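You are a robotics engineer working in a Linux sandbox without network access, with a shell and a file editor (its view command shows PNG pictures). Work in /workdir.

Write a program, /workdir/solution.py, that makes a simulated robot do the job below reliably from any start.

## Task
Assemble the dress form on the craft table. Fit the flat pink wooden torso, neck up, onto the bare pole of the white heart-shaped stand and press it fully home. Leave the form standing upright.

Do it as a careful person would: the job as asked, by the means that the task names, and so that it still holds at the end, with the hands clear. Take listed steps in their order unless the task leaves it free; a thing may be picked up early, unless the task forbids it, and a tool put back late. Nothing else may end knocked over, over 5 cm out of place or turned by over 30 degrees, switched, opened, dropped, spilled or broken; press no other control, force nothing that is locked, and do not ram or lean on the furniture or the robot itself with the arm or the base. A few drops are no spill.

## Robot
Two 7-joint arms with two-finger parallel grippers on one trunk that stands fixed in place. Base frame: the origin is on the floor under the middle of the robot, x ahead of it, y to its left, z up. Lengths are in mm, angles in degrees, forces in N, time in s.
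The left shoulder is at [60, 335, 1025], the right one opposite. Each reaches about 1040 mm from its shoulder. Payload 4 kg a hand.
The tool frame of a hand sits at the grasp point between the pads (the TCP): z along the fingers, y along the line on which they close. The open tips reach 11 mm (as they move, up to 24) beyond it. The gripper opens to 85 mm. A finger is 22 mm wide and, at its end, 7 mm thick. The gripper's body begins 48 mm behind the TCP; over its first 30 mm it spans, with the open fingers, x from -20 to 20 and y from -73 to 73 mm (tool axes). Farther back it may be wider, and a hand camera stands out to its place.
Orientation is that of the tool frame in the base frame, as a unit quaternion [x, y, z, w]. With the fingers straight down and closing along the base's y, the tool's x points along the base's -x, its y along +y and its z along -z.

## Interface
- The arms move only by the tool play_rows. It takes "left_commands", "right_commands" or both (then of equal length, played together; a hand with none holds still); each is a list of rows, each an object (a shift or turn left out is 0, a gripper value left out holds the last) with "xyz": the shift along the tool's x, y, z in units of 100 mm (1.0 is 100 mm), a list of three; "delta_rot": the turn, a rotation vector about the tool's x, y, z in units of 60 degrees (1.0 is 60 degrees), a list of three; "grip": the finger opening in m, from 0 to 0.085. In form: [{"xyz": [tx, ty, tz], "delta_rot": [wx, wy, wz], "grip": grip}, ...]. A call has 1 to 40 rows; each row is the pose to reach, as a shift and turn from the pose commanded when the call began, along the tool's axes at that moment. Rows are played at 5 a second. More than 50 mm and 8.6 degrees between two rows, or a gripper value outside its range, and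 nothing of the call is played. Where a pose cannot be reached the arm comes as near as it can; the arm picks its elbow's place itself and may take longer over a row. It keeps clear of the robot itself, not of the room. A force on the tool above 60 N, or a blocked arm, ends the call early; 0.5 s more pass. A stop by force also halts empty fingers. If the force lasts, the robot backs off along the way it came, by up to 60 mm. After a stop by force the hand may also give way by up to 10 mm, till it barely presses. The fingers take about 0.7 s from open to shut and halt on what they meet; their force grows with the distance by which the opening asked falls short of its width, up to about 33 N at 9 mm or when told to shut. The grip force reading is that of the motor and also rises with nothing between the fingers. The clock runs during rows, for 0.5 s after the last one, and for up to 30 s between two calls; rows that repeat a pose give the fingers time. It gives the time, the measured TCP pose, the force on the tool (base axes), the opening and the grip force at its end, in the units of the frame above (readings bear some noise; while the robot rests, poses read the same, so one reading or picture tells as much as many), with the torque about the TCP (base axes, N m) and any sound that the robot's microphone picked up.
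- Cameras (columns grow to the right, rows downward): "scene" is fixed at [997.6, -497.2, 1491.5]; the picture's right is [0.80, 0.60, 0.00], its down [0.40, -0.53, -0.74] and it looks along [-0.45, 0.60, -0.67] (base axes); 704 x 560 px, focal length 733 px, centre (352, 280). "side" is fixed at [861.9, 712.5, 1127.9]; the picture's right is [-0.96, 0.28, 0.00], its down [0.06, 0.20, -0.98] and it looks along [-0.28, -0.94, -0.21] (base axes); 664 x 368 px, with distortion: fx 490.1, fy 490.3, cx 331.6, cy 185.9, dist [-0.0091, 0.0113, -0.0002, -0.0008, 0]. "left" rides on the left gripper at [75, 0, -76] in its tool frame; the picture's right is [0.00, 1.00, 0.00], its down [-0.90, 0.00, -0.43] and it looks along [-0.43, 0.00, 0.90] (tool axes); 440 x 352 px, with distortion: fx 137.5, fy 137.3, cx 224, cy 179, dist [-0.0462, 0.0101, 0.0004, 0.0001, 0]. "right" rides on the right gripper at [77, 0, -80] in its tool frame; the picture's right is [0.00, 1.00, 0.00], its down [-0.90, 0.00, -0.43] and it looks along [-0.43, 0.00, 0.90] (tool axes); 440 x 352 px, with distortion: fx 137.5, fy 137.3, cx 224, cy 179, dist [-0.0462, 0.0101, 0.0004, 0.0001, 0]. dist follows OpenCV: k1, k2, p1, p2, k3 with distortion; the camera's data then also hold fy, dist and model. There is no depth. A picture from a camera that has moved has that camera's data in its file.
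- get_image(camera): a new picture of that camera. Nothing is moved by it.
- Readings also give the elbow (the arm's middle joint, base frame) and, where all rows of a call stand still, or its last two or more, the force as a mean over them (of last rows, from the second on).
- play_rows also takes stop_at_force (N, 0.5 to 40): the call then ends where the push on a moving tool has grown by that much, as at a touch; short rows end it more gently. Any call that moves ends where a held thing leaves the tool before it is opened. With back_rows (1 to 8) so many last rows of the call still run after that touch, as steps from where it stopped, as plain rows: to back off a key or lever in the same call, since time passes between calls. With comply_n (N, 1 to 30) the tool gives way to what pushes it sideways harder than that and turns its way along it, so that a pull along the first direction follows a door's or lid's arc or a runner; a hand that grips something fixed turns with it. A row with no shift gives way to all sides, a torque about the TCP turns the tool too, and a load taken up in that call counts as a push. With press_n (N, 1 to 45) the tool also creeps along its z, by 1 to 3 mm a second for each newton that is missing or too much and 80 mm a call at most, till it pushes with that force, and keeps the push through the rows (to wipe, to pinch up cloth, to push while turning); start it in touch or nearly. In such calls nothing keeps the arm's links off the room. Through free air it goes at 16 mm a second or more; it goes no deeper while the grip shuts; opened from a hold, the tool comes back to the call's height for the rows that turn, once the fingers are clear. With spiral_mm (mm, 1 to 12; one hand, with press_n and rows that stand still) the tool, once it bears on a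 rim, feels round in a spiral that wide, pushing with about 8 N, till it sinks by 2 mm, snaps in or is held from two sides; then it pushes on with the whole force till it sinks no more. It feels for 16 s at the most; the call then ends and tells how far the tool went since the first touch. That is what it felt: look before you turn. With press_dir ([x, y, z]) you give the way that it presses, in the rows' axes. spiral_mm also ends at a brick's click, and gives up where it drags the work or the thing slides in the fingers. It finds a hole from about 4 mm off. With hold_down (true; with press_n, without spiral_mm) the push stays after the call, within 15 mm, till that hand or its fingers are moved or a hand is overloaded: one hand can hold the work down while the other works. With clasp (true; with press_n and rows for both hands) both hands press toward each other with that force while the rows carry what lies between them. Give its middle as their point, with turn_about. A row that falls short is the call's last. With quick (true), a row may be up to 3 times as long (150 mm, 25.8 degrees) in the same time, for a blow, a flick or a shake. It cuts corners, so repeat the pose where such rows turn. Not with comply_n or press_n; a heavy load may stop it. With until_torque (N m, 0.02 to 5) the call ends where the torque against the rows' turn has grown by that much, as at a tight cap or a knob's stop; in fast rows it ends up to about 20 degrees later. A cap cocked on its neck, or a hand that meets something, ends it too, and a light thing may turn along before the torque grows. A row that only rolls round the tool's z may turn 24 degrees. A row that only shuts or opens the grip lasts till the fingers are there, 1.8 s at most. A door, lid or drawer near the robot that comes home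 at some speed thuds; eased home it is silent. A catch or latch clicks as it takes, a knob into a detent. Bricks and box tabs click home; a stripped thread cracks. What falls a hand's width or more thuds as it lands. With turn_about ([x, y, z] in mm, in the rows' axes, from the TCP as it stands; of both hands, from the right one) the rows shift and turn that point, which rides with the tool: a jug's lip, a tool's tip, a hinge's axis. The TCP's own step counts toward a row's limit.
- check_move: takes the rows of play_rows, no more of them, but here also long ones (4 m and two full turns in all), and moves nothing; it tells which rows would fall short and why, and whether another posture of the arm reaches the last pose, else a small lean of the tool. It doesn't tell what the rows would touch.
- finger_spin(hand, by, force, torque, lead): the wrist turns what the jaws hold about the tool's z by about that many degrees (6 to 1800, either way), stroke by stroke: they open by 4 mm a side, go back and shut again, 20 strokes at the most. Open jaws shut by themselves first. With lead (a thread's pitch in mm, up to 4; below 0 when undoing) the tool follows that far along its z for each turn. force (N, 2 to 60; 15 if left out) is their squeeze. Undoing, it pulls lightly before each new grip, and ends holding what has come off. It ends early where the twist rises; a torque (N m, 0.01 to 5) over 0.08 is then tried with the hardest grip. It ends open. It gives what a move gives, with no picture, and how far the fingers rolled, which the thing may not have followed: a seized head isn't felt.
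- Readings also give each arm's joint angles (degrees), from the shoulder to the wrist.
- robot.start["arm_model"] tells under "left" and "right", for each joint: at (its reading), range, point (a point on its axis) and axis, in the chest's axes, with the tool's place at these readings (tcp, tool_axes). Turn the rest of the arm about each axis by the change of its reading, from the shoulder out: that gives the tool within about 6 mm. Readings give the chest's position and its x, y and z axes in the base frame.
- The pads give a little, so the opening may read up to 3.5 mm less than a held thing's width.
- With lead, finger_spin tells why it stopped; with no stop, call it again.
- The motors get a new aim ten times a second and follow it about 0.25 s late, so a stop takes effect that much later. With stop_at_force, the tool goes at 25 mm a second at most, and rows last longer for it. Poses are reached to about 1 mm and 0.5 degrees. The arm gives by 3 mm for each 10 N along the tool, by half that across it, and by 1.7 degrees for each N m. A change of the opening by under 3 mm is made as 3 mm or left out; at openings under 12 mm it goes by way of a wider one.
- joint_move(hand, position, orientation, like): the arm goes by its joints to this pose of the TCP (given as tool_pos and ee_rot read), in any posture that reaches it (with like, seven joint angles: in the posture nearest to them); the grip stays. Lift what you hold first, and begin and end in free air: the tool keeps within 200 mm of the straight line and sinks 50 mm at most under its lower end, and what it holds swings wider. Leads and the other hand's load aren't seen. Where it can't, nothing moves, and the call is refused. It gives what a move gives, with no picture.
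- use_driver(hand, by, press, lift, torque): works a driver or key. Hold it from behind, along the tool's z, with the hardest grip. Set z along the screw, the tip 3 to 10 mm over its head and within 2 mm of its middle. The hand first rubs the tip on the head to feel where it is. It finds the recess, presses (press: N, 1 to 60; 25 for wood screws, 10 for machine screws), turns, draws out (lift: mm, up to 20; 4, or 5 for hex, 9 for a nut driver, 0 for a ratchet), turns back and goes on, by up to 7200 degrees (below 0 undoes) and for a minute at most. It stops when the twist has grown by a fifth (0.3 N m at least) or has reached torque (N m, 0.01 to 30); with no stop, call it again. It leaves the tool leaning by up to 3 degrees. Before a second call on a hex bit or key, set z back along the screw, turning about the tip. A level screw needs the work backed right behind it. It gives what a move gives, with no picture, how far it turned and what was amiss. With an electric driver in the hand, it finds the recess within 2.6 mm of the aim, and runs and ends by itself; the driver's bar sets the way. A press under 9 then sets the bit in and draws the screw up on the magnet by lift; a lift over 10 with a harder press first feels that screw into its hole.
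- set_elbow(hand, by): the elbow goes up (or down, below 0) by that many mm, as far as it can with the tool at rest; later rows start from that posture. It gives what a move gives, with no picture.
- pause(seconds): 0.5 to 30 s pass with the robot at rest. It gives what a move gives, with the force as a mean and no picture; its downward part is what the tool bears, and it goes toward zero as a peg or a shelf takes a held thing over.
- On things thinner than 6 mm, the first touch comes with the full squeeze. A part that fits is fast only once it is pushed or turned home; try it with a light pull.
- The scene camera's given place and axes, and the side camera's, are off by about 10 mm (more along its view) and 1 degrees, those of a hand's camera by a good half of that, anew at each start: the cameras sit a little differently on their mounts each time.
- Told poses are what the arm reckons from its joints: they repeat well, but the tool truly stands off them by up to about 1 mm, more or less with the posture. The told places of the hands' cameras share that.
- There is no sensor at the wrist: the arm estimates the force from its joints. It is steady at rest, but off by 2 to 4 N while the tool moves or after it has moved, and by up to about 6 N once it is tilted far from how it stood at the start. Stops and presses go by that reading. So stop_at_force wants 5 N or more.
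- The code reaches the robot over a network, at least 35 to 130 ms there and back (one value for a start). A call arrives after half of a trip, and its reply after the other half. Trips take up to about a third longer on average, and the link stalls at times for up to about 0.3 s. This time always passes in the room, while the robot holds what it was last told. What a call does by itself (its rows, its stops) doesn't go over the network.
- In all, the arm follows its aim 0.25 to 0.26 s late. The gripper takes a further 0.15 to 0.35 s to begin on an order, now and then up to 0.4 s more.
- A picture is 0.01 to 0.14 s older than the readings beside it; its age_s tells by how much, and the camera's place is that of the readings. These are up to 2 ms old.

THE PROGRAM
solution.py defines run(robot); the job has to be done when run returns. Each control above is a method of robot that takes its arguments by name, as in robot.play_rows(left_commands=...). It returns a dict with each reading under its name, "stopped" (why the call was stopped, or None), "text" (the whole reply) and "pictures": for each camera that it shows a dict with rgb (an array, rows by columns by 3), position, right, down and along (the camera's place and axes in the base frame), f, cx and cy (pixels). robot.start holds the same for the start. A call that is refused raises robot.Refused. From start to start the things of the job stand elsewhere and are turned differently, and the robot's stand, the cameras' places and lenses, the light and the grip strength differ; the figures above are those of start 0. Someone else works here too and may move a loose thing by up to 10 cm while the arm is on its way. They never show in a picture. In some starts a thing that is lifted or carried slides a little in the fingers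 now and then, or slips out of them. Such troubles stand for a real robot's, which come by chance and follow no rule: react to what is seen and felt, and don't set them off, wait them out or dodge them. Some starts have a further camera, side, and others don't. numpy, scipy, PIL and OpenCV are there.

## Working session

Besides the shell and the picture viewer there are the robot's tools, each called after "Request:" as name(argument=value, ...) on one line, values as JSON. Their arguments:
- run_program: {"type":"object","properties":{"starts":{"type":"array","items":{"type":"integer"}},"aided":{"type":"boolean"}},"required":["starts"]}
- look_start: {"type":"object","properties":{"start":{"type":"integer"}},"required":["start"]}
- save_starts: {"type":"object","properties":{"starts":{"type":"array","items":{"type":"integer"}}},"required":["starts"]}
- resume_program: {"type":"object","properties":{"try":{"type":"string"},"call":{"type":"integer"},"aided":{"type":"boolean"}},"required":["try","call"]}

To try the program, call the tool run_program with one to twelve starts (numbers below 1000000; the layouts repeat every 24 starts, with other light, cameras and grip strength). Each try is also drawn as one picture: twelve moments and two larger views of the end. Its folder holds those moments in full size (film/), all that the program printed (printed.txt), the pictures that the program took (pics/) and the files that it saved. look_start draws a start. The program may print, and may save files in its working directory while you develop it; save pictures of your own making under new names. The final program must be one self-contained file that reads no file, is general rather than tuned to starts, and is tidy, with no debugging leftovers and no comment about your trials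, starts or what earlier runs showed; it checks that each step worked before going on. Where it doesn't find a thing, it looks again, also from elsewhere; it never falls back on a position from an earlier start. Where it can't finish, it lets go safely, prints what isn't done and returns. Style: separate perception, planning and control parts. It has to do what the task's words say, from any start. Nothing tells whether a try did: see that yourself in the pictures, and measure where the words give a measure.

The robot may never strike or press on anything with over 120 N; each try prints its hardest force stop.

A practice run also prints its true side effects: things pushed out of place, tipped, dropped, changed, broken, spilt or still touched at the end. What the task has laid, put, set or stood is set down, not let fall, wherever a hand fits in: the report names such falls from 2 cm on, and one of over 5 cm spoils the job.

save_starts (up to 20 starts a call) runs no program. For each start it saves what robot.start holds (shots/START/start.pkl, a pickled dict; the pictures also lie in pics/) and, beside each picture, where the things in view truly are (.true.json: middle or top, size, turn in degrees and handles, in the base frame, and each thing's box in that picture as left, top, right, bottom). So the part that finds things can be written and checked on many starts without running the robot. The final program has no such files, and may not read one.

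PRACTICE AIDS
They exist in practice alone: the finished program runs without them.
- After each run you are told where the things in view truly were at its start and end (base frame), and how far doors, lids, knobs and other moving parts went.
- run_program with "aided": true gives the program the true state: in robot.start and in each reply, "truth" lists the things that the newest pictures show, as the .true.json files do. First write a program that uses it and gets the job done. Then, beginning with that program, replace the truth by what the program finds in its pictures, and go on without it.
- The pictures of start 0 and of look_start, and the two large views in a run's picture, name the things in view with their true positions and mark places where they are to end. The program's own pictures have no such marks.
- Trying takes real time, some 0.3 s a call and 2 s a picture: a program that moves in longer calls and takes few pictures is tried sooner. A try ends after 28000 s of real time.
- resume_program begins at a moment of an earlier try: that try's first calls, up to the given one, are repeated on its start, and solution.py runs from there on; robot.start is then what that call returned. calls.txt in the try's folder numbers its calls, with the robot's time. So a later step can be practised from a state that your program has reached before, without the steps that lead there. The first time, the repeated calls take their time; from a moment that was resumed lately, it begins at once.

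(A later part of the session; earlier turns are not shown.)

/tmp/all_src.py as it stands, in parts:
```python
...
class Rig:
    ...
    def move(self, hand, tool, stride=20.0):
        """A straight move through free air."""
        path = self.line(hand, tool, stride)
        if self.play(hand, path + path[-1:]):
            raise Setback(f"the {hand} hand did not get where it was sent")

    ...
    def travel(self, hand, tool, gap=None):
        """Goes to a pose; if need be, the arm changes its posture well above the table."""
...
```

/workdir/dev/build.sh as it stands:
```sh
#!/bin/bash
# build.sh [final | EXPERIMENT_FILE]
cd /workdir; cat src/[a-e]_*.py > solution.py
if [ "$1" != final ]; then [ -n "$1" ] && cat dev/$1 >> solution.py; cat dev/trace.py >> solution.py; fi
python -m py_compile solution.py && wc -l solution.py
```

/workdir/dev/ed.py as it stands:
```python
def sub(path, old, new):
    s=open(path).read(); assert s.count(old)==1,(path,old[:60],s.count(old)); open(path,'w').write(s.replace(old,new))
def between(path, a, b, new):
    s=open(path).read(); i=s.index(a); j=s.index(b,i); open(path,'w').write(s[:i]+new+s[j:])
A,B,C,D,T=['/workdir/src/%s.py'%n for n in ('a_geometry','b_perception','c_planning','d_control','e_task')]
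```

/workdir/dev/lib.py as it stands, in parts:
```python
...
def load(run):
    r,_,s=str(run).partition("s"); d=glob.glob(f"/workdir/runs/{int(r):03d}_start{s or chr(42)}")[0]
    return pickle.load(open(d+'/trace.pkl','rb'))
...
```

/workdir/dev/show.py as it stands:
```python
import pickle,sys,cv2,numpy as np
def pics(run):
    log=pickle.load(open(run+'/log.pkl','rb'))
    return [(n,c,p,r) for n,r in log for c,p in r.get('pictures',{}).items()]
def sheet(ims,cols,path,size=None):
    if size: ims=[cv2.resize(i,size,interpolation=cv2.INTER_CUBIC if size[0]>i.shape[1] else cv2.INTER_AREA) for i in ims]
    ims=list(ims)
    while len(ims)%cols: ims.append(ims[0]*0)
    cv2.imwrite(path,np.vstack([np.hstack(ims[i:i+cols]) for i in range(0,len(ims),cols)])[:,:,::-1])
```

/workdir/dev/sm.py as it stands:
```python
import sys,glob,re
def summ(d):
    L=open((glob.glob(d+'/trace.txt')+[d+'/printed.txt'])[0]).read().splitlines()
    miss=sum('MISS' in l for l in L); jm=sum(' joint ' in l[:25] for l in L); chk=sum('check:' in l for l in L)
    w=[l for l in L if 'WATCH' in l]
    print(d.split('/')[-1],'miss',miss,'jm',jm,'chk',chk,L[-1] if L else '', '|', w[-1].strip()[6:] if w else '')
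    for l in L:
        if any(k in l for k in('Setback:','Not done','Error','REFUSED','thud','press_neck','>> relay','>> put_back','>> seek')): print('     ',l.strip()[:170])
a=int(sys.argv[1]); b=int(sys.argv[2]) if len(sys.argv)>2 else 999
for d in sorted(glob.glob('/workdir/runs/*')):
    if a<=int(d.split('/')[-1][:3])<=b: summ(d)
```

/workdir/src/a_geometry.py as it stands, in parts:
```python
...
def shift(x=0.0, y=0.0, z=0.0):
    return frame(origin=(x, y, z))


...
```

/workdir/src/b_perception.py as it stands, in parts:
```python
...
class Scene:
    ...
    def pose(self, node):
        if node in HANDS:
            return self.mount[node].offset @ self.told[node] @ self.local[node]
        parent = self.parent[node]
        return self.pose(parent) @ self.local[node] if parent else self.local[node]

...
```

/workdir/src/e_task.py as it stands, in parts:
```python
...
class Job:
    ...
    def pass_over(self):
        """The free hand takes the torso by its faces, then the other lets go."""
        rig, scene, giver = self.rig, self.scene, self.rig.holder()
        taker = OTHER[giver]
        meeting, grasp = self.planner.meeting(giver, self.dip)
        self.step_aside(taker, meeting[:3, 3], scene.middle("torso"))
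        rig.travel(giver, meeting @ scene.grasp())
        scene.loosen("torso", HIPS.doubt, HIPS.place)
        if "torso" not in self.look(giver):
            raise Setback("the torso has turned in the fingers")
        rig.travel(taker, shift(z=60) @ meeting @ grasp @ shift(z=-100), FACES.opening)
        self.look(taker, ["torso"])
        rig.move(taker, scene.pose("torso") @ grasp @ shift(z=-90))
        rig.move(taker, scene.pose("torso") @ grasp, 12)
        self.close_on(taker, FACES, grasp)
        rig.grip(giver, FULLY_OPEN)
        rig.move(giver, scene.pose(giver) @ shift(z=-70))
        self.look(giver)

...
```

Request:
run_program(starts=[48,49,50,51,52,53,54,55,56,57,58,59])

```text
start 48: the program ran to its end; ended at 119 s after 93 calls; force stops 0; side effects: none; picture: runs/028_start48/film.png
truly, at the start (base frame, mm): heart-shaped stand middle [904.0, -16.0, 812.0], turned -126.0 degrees
truly, at the end (base frame, mm): heart-shaped stand middle [905.0, -16.0, 812.0], turned -126.0 degrees; pink torso middle [906.0, -17.0, 909.0], turned -139.0 degrees; white paper rose middle [1006.0, -81.0, 772.0], turned 135.0 degrees; white paper rose middle [1005.0, -128.0, 772.0], turned -127.0 degrees; green rose tray middle [1030.0, -105.0, 767.0], turned -90.0 degrees; white paper rose middle [1055.0, -80.0, 772.0], turned -171.0 degrees; white paper rose middle [1054.0, -129.0, 772.0], turned -9.0 degrees; pink paper rose middle [1130.0, -80.0, 772.0], turned 18.0 degrees; pearl-trimmed dress form middle [1183.0, 161.0, 872.0], turned -102.0 degrees; small craft tongs middle [1082.0, -180.0, 766.0], turned 0.0 degrees; pink paper rose middle [1130.0, -130.0, 772.0], turned -136.0 degrees; pink rose tray middle [1155.0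, -105.0, 767.0], turned -90.0 degrees; peach-rose dress form middle [1161.0, 249.0, 779.0], turned -83.0 degrees; pink paper rose middle [1179.0, -81.0, 772.0], turned -88.0 degrees; glue gun switch middle [1144.0, -280.0, 859.0], slid to -0.0 (shut 0.0, open 7.0); glue gun middle [1102.0, -280.0, 809.0], turned -180.0 degrees
truly, parts that move: glue gun switch slides from 0 (shut) to 7 (open) mm: -0 at the start, -0 to -0 on the way, -0 at the end; glue gun trigger turns from 0 (shut) to 20 (open) degrees: -0 at the start, -0 to -0 on the way, -0 at the end
The dress form is assembled. misses 6

start 49: the program ran to its end; ended at 82 s after 61 calls; force stops 0; side effects: none; picture: runs/028_start49/film.png
truly, at the start (base frame, mm): heart-shaped stand middle [845.0, -83.0, 812.0], turned 59.0 degrees
truly, at the end (base frame, mm): heart-shaped stand middle [845.0, -83.0, 812.0], turned 59.0 degrees; pink torso middle [843.0, -82.0, 909.0], turned -142.0 degrees; white paper rose middle [1056.0, -31.0, 772.0], turned 135.0 degrees; white paper rose middle [1055.0, -79.0, 772.0], turned -127.0 degrees; green rose tray middle [1080.0, -55.0, 767.0], turned -90.0 degrees; white paper rose middle [1105.0, -31.0, 772.0], turned -171.0 degrees; white paper rose middle [1104.0, -79.0, 772.0], turned -9.0 degrees; small craft tongs middle [1132.0, -130.0, 766.0], turned 0.0 degrees; pink paper rose middle [1180.0, -30.0, 772.0], turned 18.0 degrees; pink paper rose middle [1180.0, -80.0, 772.0], turned -136.0 degrees
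truly, parts that move: glue gun switch slides from 0 (shut) to 7 (open) mm: -0 at the start, -0 to -0 on the way, -0 at the end; glue gun trigger turns from 0 (shut) to 20 (open) degrees: -0 at the start, -0 to -0 on the way, -0 at the end; glue stick in the gun slides from 0 (shut) to 52 (open) mm: 0 at the start, 0 to 0 on the way, 0 at the end
The dress form is assembled. misses 0

start 50: the program ran to its end; ended at 102 s after 80 calls; force stops 0; side effects: none; picture: runs/028_start50/film.png
truly, at the start (base frame, mm): heart-shaped stand middle [822.0, -244.0, 812.0], turned -95.0 degrees
truly, at the end (base frame, mm): heart-shaped stand middle [792.0, -187.0, 812.0], turned -87.0 degrees; pink torso middle [794.0, -187.0, 909.0], turned -149.0 degrees; white paper rose middle [1006.0, -81.0, 772.0], turned 135.0 degrees; white paper rose middle [1005.0, -129.0, 772.0], turned -127.0 degrees; green rose tray middle [1030.0, -105.0, 767.0], turned -90.0 degrees; white paper rose middle [1055.0, -81.0, 772.0], turned -171.0 degrees; white paper rose middle [1054.0, -129.0, 772.0], turned -9.0 degrees; small craft tongs middle [1082.0, -180.0, 766.0], turned 0.0 degrees; pink paper rose middle [1130.0, -80.0, 772.0], turned 18.0 degrees; pink paper rose middle [1130.0, -130.0, 772.0], turned -136.0 degrees; silicone mat middle [1095.0, -280.0, 761.0], turned -90.0 degrees; glue gun middle [1102.0, -280.0, 809.0], turned 180.0 degrees; pink rose tray middle [1155.0, -105.0, 767.0], turned -90.0 degrees; glue gun trigger middle [1122.0, -280.0, 795.0], turned to -0.0 degrees (shut 0.0, open 20.0)
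truly, parts that move: glue stick in the gun slides from 0 (shut) to 52 (open) mm: 0 at the start, 0 to 0 on the way, 0 at the end; glue gun switch slides from 0 (shut) to 7 (open) mm: -0 at the start, -0 to -0 on the way, -0 at the end; heat tool switch slides from 0 (shut) to 7 (open) mm: 0 at the start, 0 to 0 on the way, 0 at the end; glue gun trigger turns from 0 (shut) to 20 (open) degrees: -0 at the start, -0 to -0 on the way, -0 at the end
Setback: the stand is not where it was
The dress form is assembled. misses 0

start 51: the program ran to its end; ended at 84 s after 65 calls; force stops 0; side effects: none; picture: runs/028_start51/film.png
truly, at the start (base frame, mm): heart-shaped stand middle [833.0, -148.0, 812.0], turned -3.0 degrees
truly, at the end (base frame, mm): heart-shaped stand middle [831.0, -148.0, 812.0], turned -3.0 degrees; pink torso middle [831.0, -146.0, 909.0], turned -147.0 degrees; white paper rose middle [1056.0, -131.0, 772.0], turned 135.0 degrees; white paper rose middle [1055.0, -179.0, 772.0], turned -127.0 degrees; green rose tray middle [1080.0, -155.0, 767.0], turned -90.0 degrees; white paper rose middle [1105.0, -131.0, 772.0], turned -171.0 degrees; white paper rose middle [1104.0, -179.0, 772.0], turned -9.0 degrees; small craft tongs middle [1132.0, -230.0, 766.0], turned 0.0 degrees; pink paper rose middle [1180.0, -130.0, 772.0], turned 18.0 degrees
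truly, parts that move: glue gun trigger turns from 0 (shut) to 20 (open) degrees: -0 at the start, -0 to -0 on the way, -0 at the end; glue gun switch slides from 0 (shut) to 7 (open) mm: -0 at the start, -0 to -0 on the way, -0 at the end; glue stick in the gun slides from 0 (shut) to 52 (open) mm: 0 at the start, 0 to 0 on the way, 0 at the end
The dress form is assembled. misses 1

start 52: the program ran to its end; ended at 91 s after 67 calls; force stops 0; side effects: none; picture: runs/028_start52/film.png
truly, at the start (base frame, mm): heart-shaped stand middle [934.0, -27.0, 812.0], turned -124.0 degrees
truly, at the end (base frame, mm): heart-shaped stand middle [933.0, -27.0, 812.0], turned -124.0 degrees; pink torso middle [935.0, -28.0, 909.0], turned -141.0 degrees; white paper rose middle [1056.0, -81.0, 772.0], turned 135.0 degrees; white paper rose middle [1055.0, -128.0, 772.0], turned -127.0 degrees; green rose tray middle [1080.0, -105.0, 767.0], turned -90.0 degrees; white paper rose middle [1105.0, -80.0, 772.0], turned -171.0 degrees; white paper rose middle [1104.0, -129.0, 772.0], turned -9.0 degrees; pink paper rose middle [1180.0, -80.0, 772.0], turned 18.0 degrees; small craft tongs middle [1132.0, -180.0, 766.0], turned 0.0 degrees; pearl-trimmed dress form middle [1233.0, 161.0, 872.0], turned -102.0 degrees; pink paper rose middle [1180.0, -130.0, 772.0], turned -136.0 degrees; pink rose tray middle [1205.0, -105.0, 767.0], turned -90.0 degrees; pink paper rose middle [1229.0, -81.0, 772.0], turned -88.0 degrees; peach-rose dress form middle [1211.0, 249.0, 779.0], turned -83.0 degrees; glue gun switch middle [1194.0, -280.0, 859.0], slid to -0.0 (shut 0.0, open 7.0); glue gun middle [1152.0, -280.0, 809.0], turned -180.0 degrees
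truly, parts that move: glue gun switch slides from 0 (shut) to 7 (open) mm: -0 at the start, -0 to -0 on the way, -0 at the end; glue gun trigger turns from 0 (shut) to 20 (open) degrees: -0 at the start, -0 to -0 on the way, -0 at the end
The dress form is assembled. misses 1

start 53: the program ran to its end; ended at 88 s after 61 calls; force stops 0; side effects: none; picture: runs/028_start53/film.png
truly, at the start (base frame, mm): heart-shaped stand middle [836.0, 4.0, 812.0], turned -118.0 degrees
truly, at the end (base frame, mm): heart-shaped stand middle [833.0, 3.0, 812.0], turned -118.0 degrees; pink torso middle [835.0, 2.0, 909.0], turned -137.0 degrees; white paper rose middle [956.0, -131.0, 772.0], turned 135.0 degrees; white paper rose middle [955.0, -178.0, 772.0], turned -127.0 degrees; white paper rose middle [1005.0, -130.0, 772.0], turned -171.0 degrees; green rose tray middle [980.0, -155.0, 767.0], turned -90.0 degrees; white paper rose middle [1004.0, -179.0, 772.0], turned -9.0 degrees; pearl-trimmed dress form middle [1133.0, 111.0, 872.0], turned -102.0 degrees; peach-rose dress form middle [1111.0, 199.0, 779.0], turned -83.0 degrees; small craft tongs middle [1032.0, -230.0, 766.0], turned 0.0 degrees; pink paper rose middle [1080.0, -130.0, 772.0], turned 18.0 degrees; kraft paper sheet middle [1146.0, 190.0, 761.0], its own corners [[935.0, 427.0, 760.0], [935.0, -62.0, 760.0], [1356.0, -61.0, 760.0], [1357.0, 426.0, 760.0]], 100% lying open; pink paper rose middle [1080.0, -180.0, 772.0], turned -136.0 degrees; pink rose tray middle [1105.0, -155.0, 767.0], turned -90.0 degrees; pink paper rose middle [1129.0, -131.0, 772.0], turned -88.0 degrees
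truly, parts that move: glue gun trigger turns from 0 (shut) to 20 (open) degrees: -0 at the start, -0 to -0 on the way, -0 at the end
The dress form is assembled. misses 0

start 54: the program ran to its end; ended at 96 s after 72 calls; force stops 0; side effects: none; picture: runs/028_start54/film.png
truly, at the start (base frame, mm): heart-shaped stand middle [814.0, -28.0, 812.0], turned 94.0 degrees
truly, at the end (base frame, mm): heart-shaped stand middle [848.0, 38.0, 812.0], turned 96.0 degrees; pink torso middle [846.0, 38.0, 909.0], turned -135.0 degrees; white paper rose middle [1006.0, -81.0, 772.0], turned 135.0 degrees; white paper rose middle [1005.0, -129.0, 772.0], turned -127.0 degrees; green rose tray middle [1030.0, -105.0, 767.0], turned -90.0 degrees; white paper rose middle [1055.0, -81.0, 772.0], turned -171.0 degrees; white paper rose middle [1054.0, -129.0, 772.0], turned -9.0 degrees; pearl-trimmed dress form middle [1183.0, 161.0, 872.0], turned -102.0 degrees; small craft tongs middle [1082.0, -180.0, 766.0], turned 0.0 degrees; pink paper rose middle [1130.0, -80.0, 772.0], turned 18.0 degrees; peach-rose dress form middle [1161.0, 249.0, 779.0], turned -83.0 degrees
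Setback: the stand is not where it was
The dress form is assembled. misses 0

start 55: the program ran to its end; ended at 87 s after 66 calls; force stops 0; side effects: none; picture: runs/028_start55/film.png
truly, at the start (base frame, mm): heart-shaped stand middle [918.0, -176.0, 812.0], turned -139.0 degrees
truly, at the end (base frame, mm): heart-shaped stand middle [918.0, -177.0, 812.0], turned -139.0 degrees; pink torso middle [920.0, -179.0, 909.0], turned -140.0 degrees; white paper rose middle [1006.0, -131.0, 772.0], turned 135.0 degrees; white paper rose middle [1005.0, -179.0, 772.0], turned -127.0 degrees; green rose tray middle [1030.0, -155.0, 767.0], turned -90.0 degrees; white paper rose middle [1055.0, -131.0, 772.0], turned -171.0 degrees; white paper rose middle [1054.0, -179.0, 772.0], turned -9.0 degrees; small craft tongs middle [1082.0, -230.0, 766.0], turned 0.0 degrees; pink paper rose middle [1130.0, -130.0, 772.0], turned 18.0 degrees; pink paper rose middle [1130.0, -180.0, 772.0], turned -136.0 degrees; pink rose tray middle [1155.0, -155.0, 767.0], turned -90.0 degrees; pink paper rose middle [1179.0, -131.0, 772.0], turned -88.0 degrees; glue gun middle [1102.0, -330.0, 809.0], turned 180.0 degrees; silicone mat middle [1095.0, -330.0, 761.0], turned -90.0 degrees; pearl-trimmed dress form middle [1183.0, 111.0, 872.0], turned -102.0 degrees; glue stick in the gun middle [1180.0, -330.0, 851.0], slid to 0.0 (shut 0.0, open 52.0)
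truly, parts that move: glue gun trigger turns from 0 (shut) to 20 (open) degrees: -0 at the start, -0 to -0 on the way, -0 at the end; glue stick in the gun slides from 0 (shut) to 52 (open) mm: 0 at the start, 0 to 0 on the way, 0 at the end; glue gun switch slides from 0 (shut) to 7 (open) mm: -0 at the start, -0 to -0 on the way, -0 at the end
The dress form is assembled. misses 1

start 56: the program ran to its end; ended at 90 s after 65 calls; force stops 0; side effects: none; picture: runs/028_start56/film.png
truly, at the start (base frame, mm): heart-shaped stand middle [721.0, -13.0, 812.0], turned -60.0 degrees
truly, at the end (base frame, mm): heart-shaped stand middle [720.0, -15.0, 812.0], turned -60.0 degrees; pink torso middle [722.0, -14.0, 909.0], turned -134.0 degrees; white paper rose middle [1006.0, -81.0, 772.0], turned 135.0 degrees; white paper rose middle [1005.0, -129.0, 772.0], turned -127.0 degrees; green rose tray middle [1030.0, -105.0, 767.0], turned -90.0 degrees
The dress form is assembled. misses 1

start 57: the program ran to its end; ended at 196 s after 147 calls; force stops 0; side effects: none; picture: runs/028_start57/film.png
truly, at the start (base frame, mm): heart-shaped stand middle [866.0, -303.0, 812.0], turned 157.0 degrees
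truly, at the end (base frame, mm): heart-shaped stand middle [804.0, -239.0, 812.0], turned 154.0 degrees; pink torso middle [803.0, -241.0, 909.0], turned -144.0 degrees; white paper rose middle [1005.0, -129.0, 772.0], turned -127.0 degrees; white paper rose middle [1006.0, -81.0, 772.0], turned 135.0 degrees; green rose tray middle [1030.0, -105.0, 767.0], turned -90.0 degrees; white paper rose middle [1054.0, -129.0, 772.0], turned -9.0 degrees; white paper rose middle [1055.0, -81.0, 772.0], turned -171.0 degrees; small craft tongs middle [1082.0, -180.0, 766.0], turned 0.0 degrees; silicone mat middle [1095.0, -280.0, 761.0], turned -90.0 degrees; glue gun middle [1102.0, -280.0, 809.0], turned 180.0 degrees; pink paper rose middle [1130.0, -130.0, 772.0], turned -136.0 degrees; pink paper rose middle [1130.0, -80.0, 772.0], turned 18.0 degrees; glue gun trigger middle [1122.0, -280.0, 795.0], turned to -0.0 degrees (shut 0.0, open 20.0); glue gun switch middle [1144.0, -280.0, 859.0], slid to -0.0 (shut 0.0, open 7.0); pink rose tray middle [1155.0, -105.0, 767.0], turned -90.0 degrees
truly, parts that move: glue gun switch slides from 0 (shut) to 7 (open) mm: -0 at the start, -0 to -0 on the way, -0 at the end; glue gun trigger turns from 0 (shut) to 20 (open) degrees: -0 at the start, -0 to -0 on the way, -0 at the end; glue stick in the gun slides from 0 (shut) to 52 (open) mm: 0 at the start, 0 to 0 on the way, 0 at the end
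Setback: the torso slipped out of the fingers
Setback: the torso slipped out of the fingers
Setback: the stand is not where it was
The dress form is assembled. misses 0

start 58: the program ran to its end; ended at 230 s after 183 calls; force stops 0; side effects: none; picture: runs/028_start58/film.png
truly, at the start (base frame, mm): heart-shaped stand middle [832.0, -318.0, 812.0], turned -21.0 degrees; pink torso middle [723.0, 80.0, 766.0], turned -90.0 degrees
truly, at the end (base frame, mm): heart-shaped stand middle [831.0, -319.0, 812.0], turned -21.0 degrees; pink torso middle [832.0, -317.0, 909.0], turned -148.0 degrees; white paper rose middle [955.0, -179.0, 772.0], turned -127.0 degrees; white paper rose middle [956.0, -131.0, 772.0], turned 135.0 degrees; green rose tray middle [980.0, -155.0, 767.0], turned -90.0 degrees; white paper rose middle [1004.0, -179.0, 772.0], turned -9.0 degrees; white paper rose middle [1005.0, -130.0, 772.0], turned -171.0 degrees; small craft tongs middle [1032.0, -230.0, 766.0], turned 0.0 degrees; silicone mat middle [1045.0, -330.0, 761.0], turned -90.0 degrees; glue gun middle [1052.0, -330.0, 809.0], turned 180.0 degrees; pink paper rose middle [1080.0, -180.0, 772.0], turned -136.0 degrees; glue gun trigger middle [1072.0, -330.0, 795.0], turned to -0.0 degrees (shut 0.0, open 20.0); glue gun switch middle [1094.0, -330.0, 859.0], slid to -0.0 (shut 0.0, open 7.0); pink paper rose middle [1080.0, -130.0, 772.0], turned 18.0 degrees; pink rose tray middle [1105.0, -155.0, 767.0], turned -90.0 degrees; glue stick in the gun middle [1130.0, -330.0, 851.0], slid to 0.0 (shut 0.0, open 52.0)
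truly, parts that move: glue gun trigger turns from 0 (shut) to 20 (open) degrees: -0 at the start, -0 to -0 on the way, -0 at the end; glue gun switch slides from 0 (shut) to 7 (open) mm: -0 at the start, -0 to -0 on the way, -0 at the end; glue stick in the gun slides from 0 (shut) to 52 (open) mm: 0 at the start, 0 to 0 on the way, 0 at the end
Setback: the torso slipped out of the fingers
Setback: the right hand did not get where it was sent
Setback: the torso slipped out of the fingers
Setback: the torso slipped out of the fingers
The dress form is assembled. misses 0

start 59: the program ran to its end; ended at 98 s after 82 calls; force stops 0; side effects: none; picture: runs/028_start59/film.png
truly, at the start (base frame, mm): heart-shaped stand middle [833.0, -75.0, 812.0], turned 27.0 degrees
truly, at the end (base frame, mm): heart-shaped stand middle [832.0, -76.0, 812.0], turned 27.0 degrees; pink torso middle [831.0, -74.0, 909.0], turned -141.0 degrees; white paper rose middle [1056.0, -81.0, 772.0], turned 135.0 degrees; white paper rose middle [1055.0, -129.0, 772.0], turned -127.0 degrees; green rose tray middle [1080.0, -105.0, 767.0], turned -90.0 degrees; white paper rose middle [1105.0, -81.0, 772.0], turned -171.0 degrees; white paper rose middle [1104.0, -129.0, 772.0], turned -9.0 degrees; small craft tongs middle [1132.0, -180.0, 766.0], turned 0.0 degrees; pink paper rose middle [1180.0, -80.0, 772.0], turned 18.0 degrees
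truly, parts that move: glue gun trigger turns from 0 (shut) to 20 (open) degrees: -0 at the start, -0 to -0 on the way, -0 at the end; glue gun switch slides from 0 (shut) to 7 (open) mm: -0 at the start, -0 to -0 on the way, -0 at the end
The dress form is assembled. misses 4
```

```bash
cd /workdir; python dev/sm.py 28 | cut -c1-200 | grep -v "^028.*off" ; for s in 57 58; do echo == $s; grep -E -B5 "^Setback: (the torso slipped|the right)" runs/028_start$s/trace.txt | grep -v "^<<" | sed 's/ q \[[^]]*\]//' | cut -c1-190; done
```

```text
      Setback: the stand is not where it was
      Setback: the stand is not where it was
      #36 t57.9 play_ right x21 [806.9, -94.0, 965.4] F [1.5, -0.2, -1.7] gap 0.0 35.5 q [146, -84, 98, 92, -23, -16, -33] thud stopped in row 11 (right hand): the held thing l
      Setback: the torso slipped out of the fingers
      Setback: the torso slipped out of the fingers
      Setback: the stand is not where it was
      Setback: the torso slipped out of the fingers
      Setback: the right hand did not get where it was sent
      #65 t95.7 play_ right x22 [783.7, -164.8, 963.4] F [-0.3, -0.4, 2.6] gap 0.0 16.8 q [39, 84, 90, 99, 23, -97, 122] thud stopped in row 14 (right hand): the held thing lef
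      Setback: the torso slipped out of the fingers
      Setback: the torso slipped out of the fingers
== 57
   #33 t51.8 play_ left x14 [582.5, 366.8, 948.5] F [-1.1, 1.5, 2.0] gap 85.0 0.1  
   #34 t55.1 play_ right x10 [745.1, 141.9, 964.6] F [2.0, -0.6, 0.4] gap 11.9 43.5  
   #36 t57.9 play_ right x21 [806.9, -94.0, 965.4] F [1.5, -0.2, -1.7] gap 0.0 35.5 thud stopped in row 11 (right hand): the held thing left the tool; the commanded pose is now th
Setback: the torso slipped out of the fingers
--
   #76 t109.9 play_ left x5 [811.4, -21.6, 814.5] F [-0.7, 0.4, -1.7] gap 47.6 42.9  
>> pass_over [] t109.9
>> step_aside ['right'] t109.9
   #78 t112.3 play_ left x8 [833.8, 92.3, 871.6] F [-0.4, 1.4, 0.4] gap 36.4 0.1  stopped in row 8 (left hand): the held thing left the tool; the commanded pose is now the 
Setback: the torso slipped out of the fingers
== 58
   #16 t21.0 play_ left x2 [759.5, 80.4, 782.8] F [-1.0, 0.0, 2.4] gap 64.4 0.2  
   #17 t23.1 play_ left x2 [759.6, 80.6, 783.1] F [-1.0, 0.0, 2.2] gap 47.6 20.7  
   #18 t24.3 play_ left x5 [759.6, 81.3, 813.8] F [-0.5, -0.1, 0.6] gap 34.5 1.4  stopped in row 5 (left hand): the held thing left the tool; the commanded pose is now the 
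Setback: the torso slipped out of the fingers
--
   #40 t48.6 play_ right x19 [689.4, -58.3, 970.8] F [0.5, -1.3, 1.2] gap 48.4 0.0  
   #41 t53.2 play_ right x20 [651.2, 64.3, 911.8] F [1.9, 0.9, 2.4] gap 48.1 0.1  
      fit 18 #42 right torso 0.99 [732.84 139.27 851.74] yaw 75.4 moved [ 0.14 -0.26  0.97  0.27 -0.2  -0.03] left table 759.7
   #43 t54.3 play_ right x6 [654.2, 65.9, 897.5] F [1.8, 0.1, 2.3] gap 48.4 0.1  
Setback: the right hand did not get where it was sent
--
   #62 t89.5 play_ left x21 [537.1, 366.2, 948.6] F [-1.5, -1.5, 2.8] gap 85.3 0.0  
   #63 t92.1 play_ right x10 [697.0, 140.1, 963.4] F [1.9, 0.2, 3.3] gap 11.9 20.9  
   #65 t95.7 play_ right x22 [783.7, -164.8, 963.4] F [-0.3, -0.4, 2.6] gap 0.0 16.8 thud stopped in row 14 (right hand): the held thing left the tool; the commanded pose is now th
Setback: the torso slipped out of the fingers
--
   #120 t153.6 play_ left x5 [740.3, -91.8, 813.4] F [-0.8, 0.9, 0.6] gap 47.6 20.9  
>> pass_over [] t153.6
>> step_aside ['right'] t153.6
   #122 t156.0 play_ left x11 [790.2, -13.9, 860.1] F [-0.4, -1.3, 1.0] gap 31.3 1.3  stopped in row 8 (left hand): the held thing left the tool; the commanded pose is now the 
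Setback: the torso slipped out of the fingers
```

View /workdir/runs/028_start58/film.png

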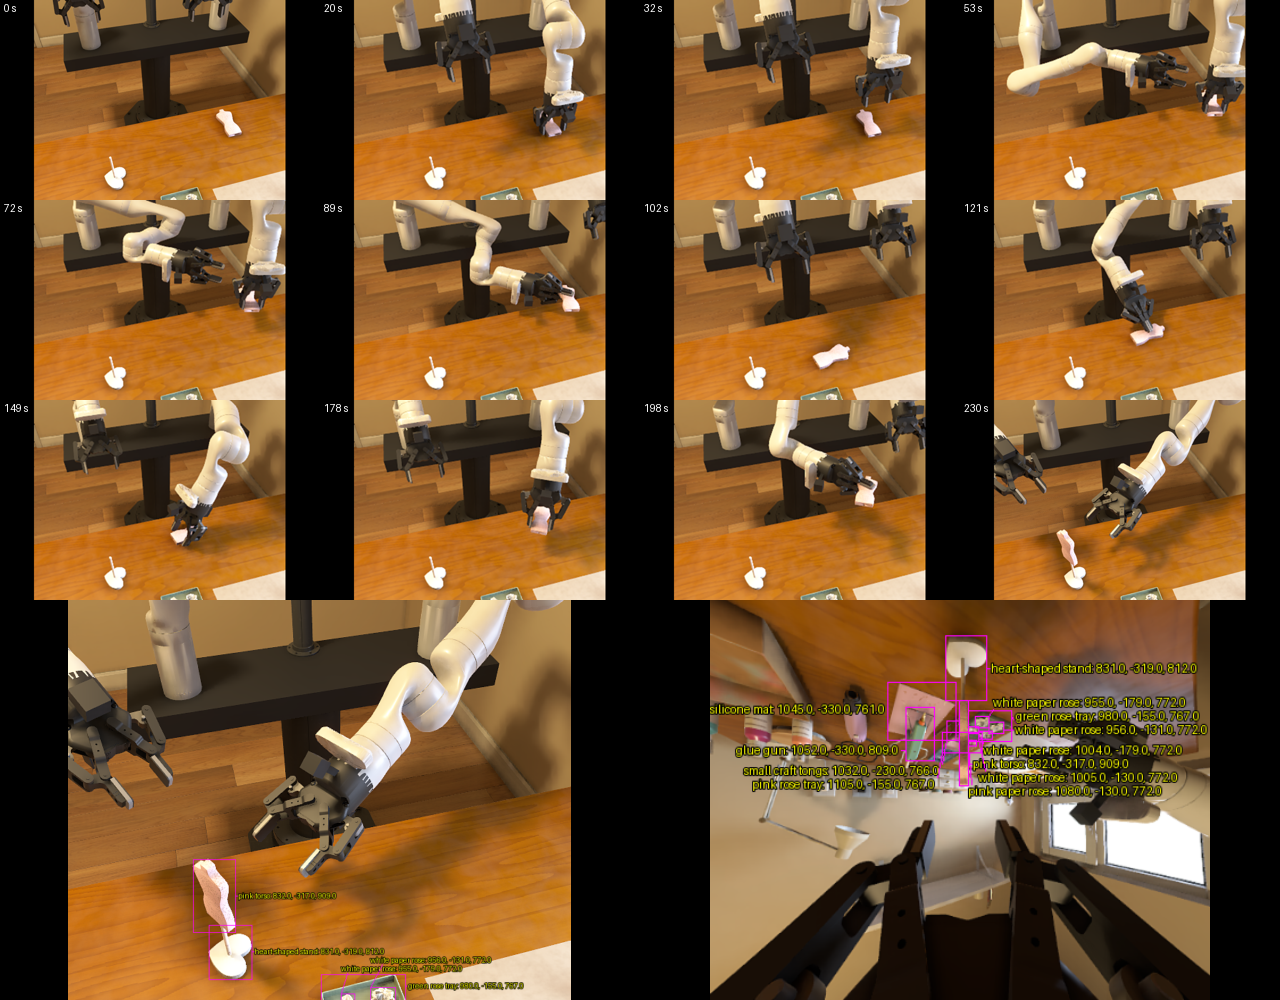

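```bash
cd /workdir; grep -E "^   #(3[7-9]|4[0-9]|5[0-9]|6[0-3]) |check:|REFUSED|^>>" runs/028_start58/trace.txt | sed -n '/#3[7-9]/,/#63/p' | cut -c1-250; cd dev; python - <<'EOF'
from lib import *
log,fits=load('28s58')
print(log[43][2]['text'][:700])
EOF
```

```text
   #37 t43.8 play_ left x6 [768.5, 131.3, 868.4] F [-0.2, -0.7, 1.5] gap 47.6 20.8 q [18, 62, 10, 37, -9, 72, 2]  
   #40 t48.6 play_ right x19 [689.4, -58.3, 970.8] F [0.5, -1.3, 1.2] gap 48.4 0.0 q [-25, 58, -72, 106, 128, 31, -47]  
   #41 t53.2 play_ right x20 [651.2, 64.3, 911.8] F [1.9, 0.9, 2.4] gap 48.1 0.1 q [-18, 126, -107, 107, 174, 34, -136]  
   #43 t54.3 play_ right x6 [654.2, 65.9, 897.5] F [1.8, 0.1, 2.3] gap 48.4 0.1 q [-19, 126, -105, 106, 176, 33, -137]  
>> pass_over [] t54.3
>> step_aside ['right'] t54.3
   #45 t58.8 play_ right x18 [657.2, -21.1, 960.8] F [2.8, 0.3, 2.2] gap 85.3 0.1 q [-17, 51, -61, 110, 147, 30, -79]  
   #46 t63.0 play_ right x18 [661.4, -110.1, 1024.5] F [-0.1, -2.0, 1.4] gap 85.3 0.0 q [46, 29, 36, 86, 157, -40, -3]  
   #47 t64.2 play_ right x3 [661.4, -117.9, 1029.3] F [1.8, -0.4, 1.6] gap 85.3 0.0 q [48, 30, 41, 84, 158, -44, 5]  
   #49 t65.2 play_ left x2 [749.2, 131.3, 867.8] F [-0.3, -1.2, 0.2] gap 47.6 20.7 q [19, 61, 10, 40, -8, 72, 2]  
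   #52 t71.8 play_ right x19 [632.2, 58.0, 914.6] F [1.9, 0.1, 3.4] gap 48.4 0.2 q [70, 110, 92, 115, -16, -93, 168]  
   #53 t72.8 play_ right x2 [631.3, 64.9, 912.4] F [0.3, -0.1, 3.4] gap 48.4 0.0 q [71, 111, 91, 114, -19, -91, 170]  
   #55 t74.5 play_ right x5 [637.3, 71.9, 853.9] F [0.5, -0.6, 3.1] gap 48.4 0.2 q [72, 117, 87, 108, -26, -86, 175]  
   #56 t77.0 play_ right x10 [696.5, 140.5, 853.6] F [1.5, 1.1, 4.5] gap 48.4 0.1 q [69, 116, 94, 92, -24, -71, 176]  
   #57 t78.8 play_ right x2 [696.4, 140.3, 853.0] F [1.1, 0.7, 3.8] gap 11.9 21.0 q [69, 116, 94, 92, -24, -71, 176]  
   #58 t80.4 play_ left x2 [749.6, 131.1, 868.0] F [0.2, -0.3, -0.2] gap 85.3 0.1 q [19, 61, 10, 40, -8, 72, 2]  
   #59 t82.2 play_ left x6 [740.4, 133.0, 938.1] F [0.2, -0.5, -0.6] gap 85.3 0.1 q [19, 57, 10, 35, -8, 81, 2]  
>> fit_torso [] t82.2
>> present [] t82.2
>> step_aside ['left'] t82.2
   #62 t89.5 play_ left x21 [537.1, 366.2, 948.6] F [-1.5, -1.5, 2.8] gap 85.3 0.0 q [124, -20, 125, 137, -37, -18, 48]  
   #63 t92.1 play_ right x10 [697.0, 140.1, 963.4] F [1.9, 0.2, 3.3] gap 11.9 20.9 q [68, 106, 101, 97, -11, -76, 167]  
t: 54.3
left_tool_pos: [768.5, 131.0, 868.7]
left_ee_rot: [0.988, -0.128, 0.086, 0.011]
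left_wrist_force: [-0.1, -0.2, 1.3]
left_ft_torque: [-0.02, 0.07, 0.01]
left_finger_gap: 47.6
left_finger_force: 20.8
left_joint angles: [18.3, 62.1, 9.7, 36.8, -9.1, 71.7, 2.4]
left_elbow: [414.9, 218.0, 1220.8]
right_tool_pos: [654.2, 65.9, 897.5]
right_ee_rot: [0.667, -0.238, 0.243, -0.663]
right_wrist_force: [1.8, 0.1, 2.3]
right_ft_torque: [-0.25, 0.21, 0.1]
right_finger_gap: 48.4
right_finger_force: 0.1
right_joint angles: [-18.8, 126.5, -105.3, 105.7, 175.5, 32.7, -136.6]
right_elbow: [378.8, -453.0, 778.9]
right hand out of reach, approached as far as the arm can: row 2 (row 2: joint 2, 5 at its e
```

```bash
cd /workdir/dev; python - <<'EOF'
from ed import *
sub(T,'rig.move(taker, scene.pose("torso") @ grasp @ shift(z=-90))','rig.travel(taker, scene.pose("torso") @ grasp @ shift(z=-90))')
EOF
./build.sh
```

```text
1502 solution.py
```

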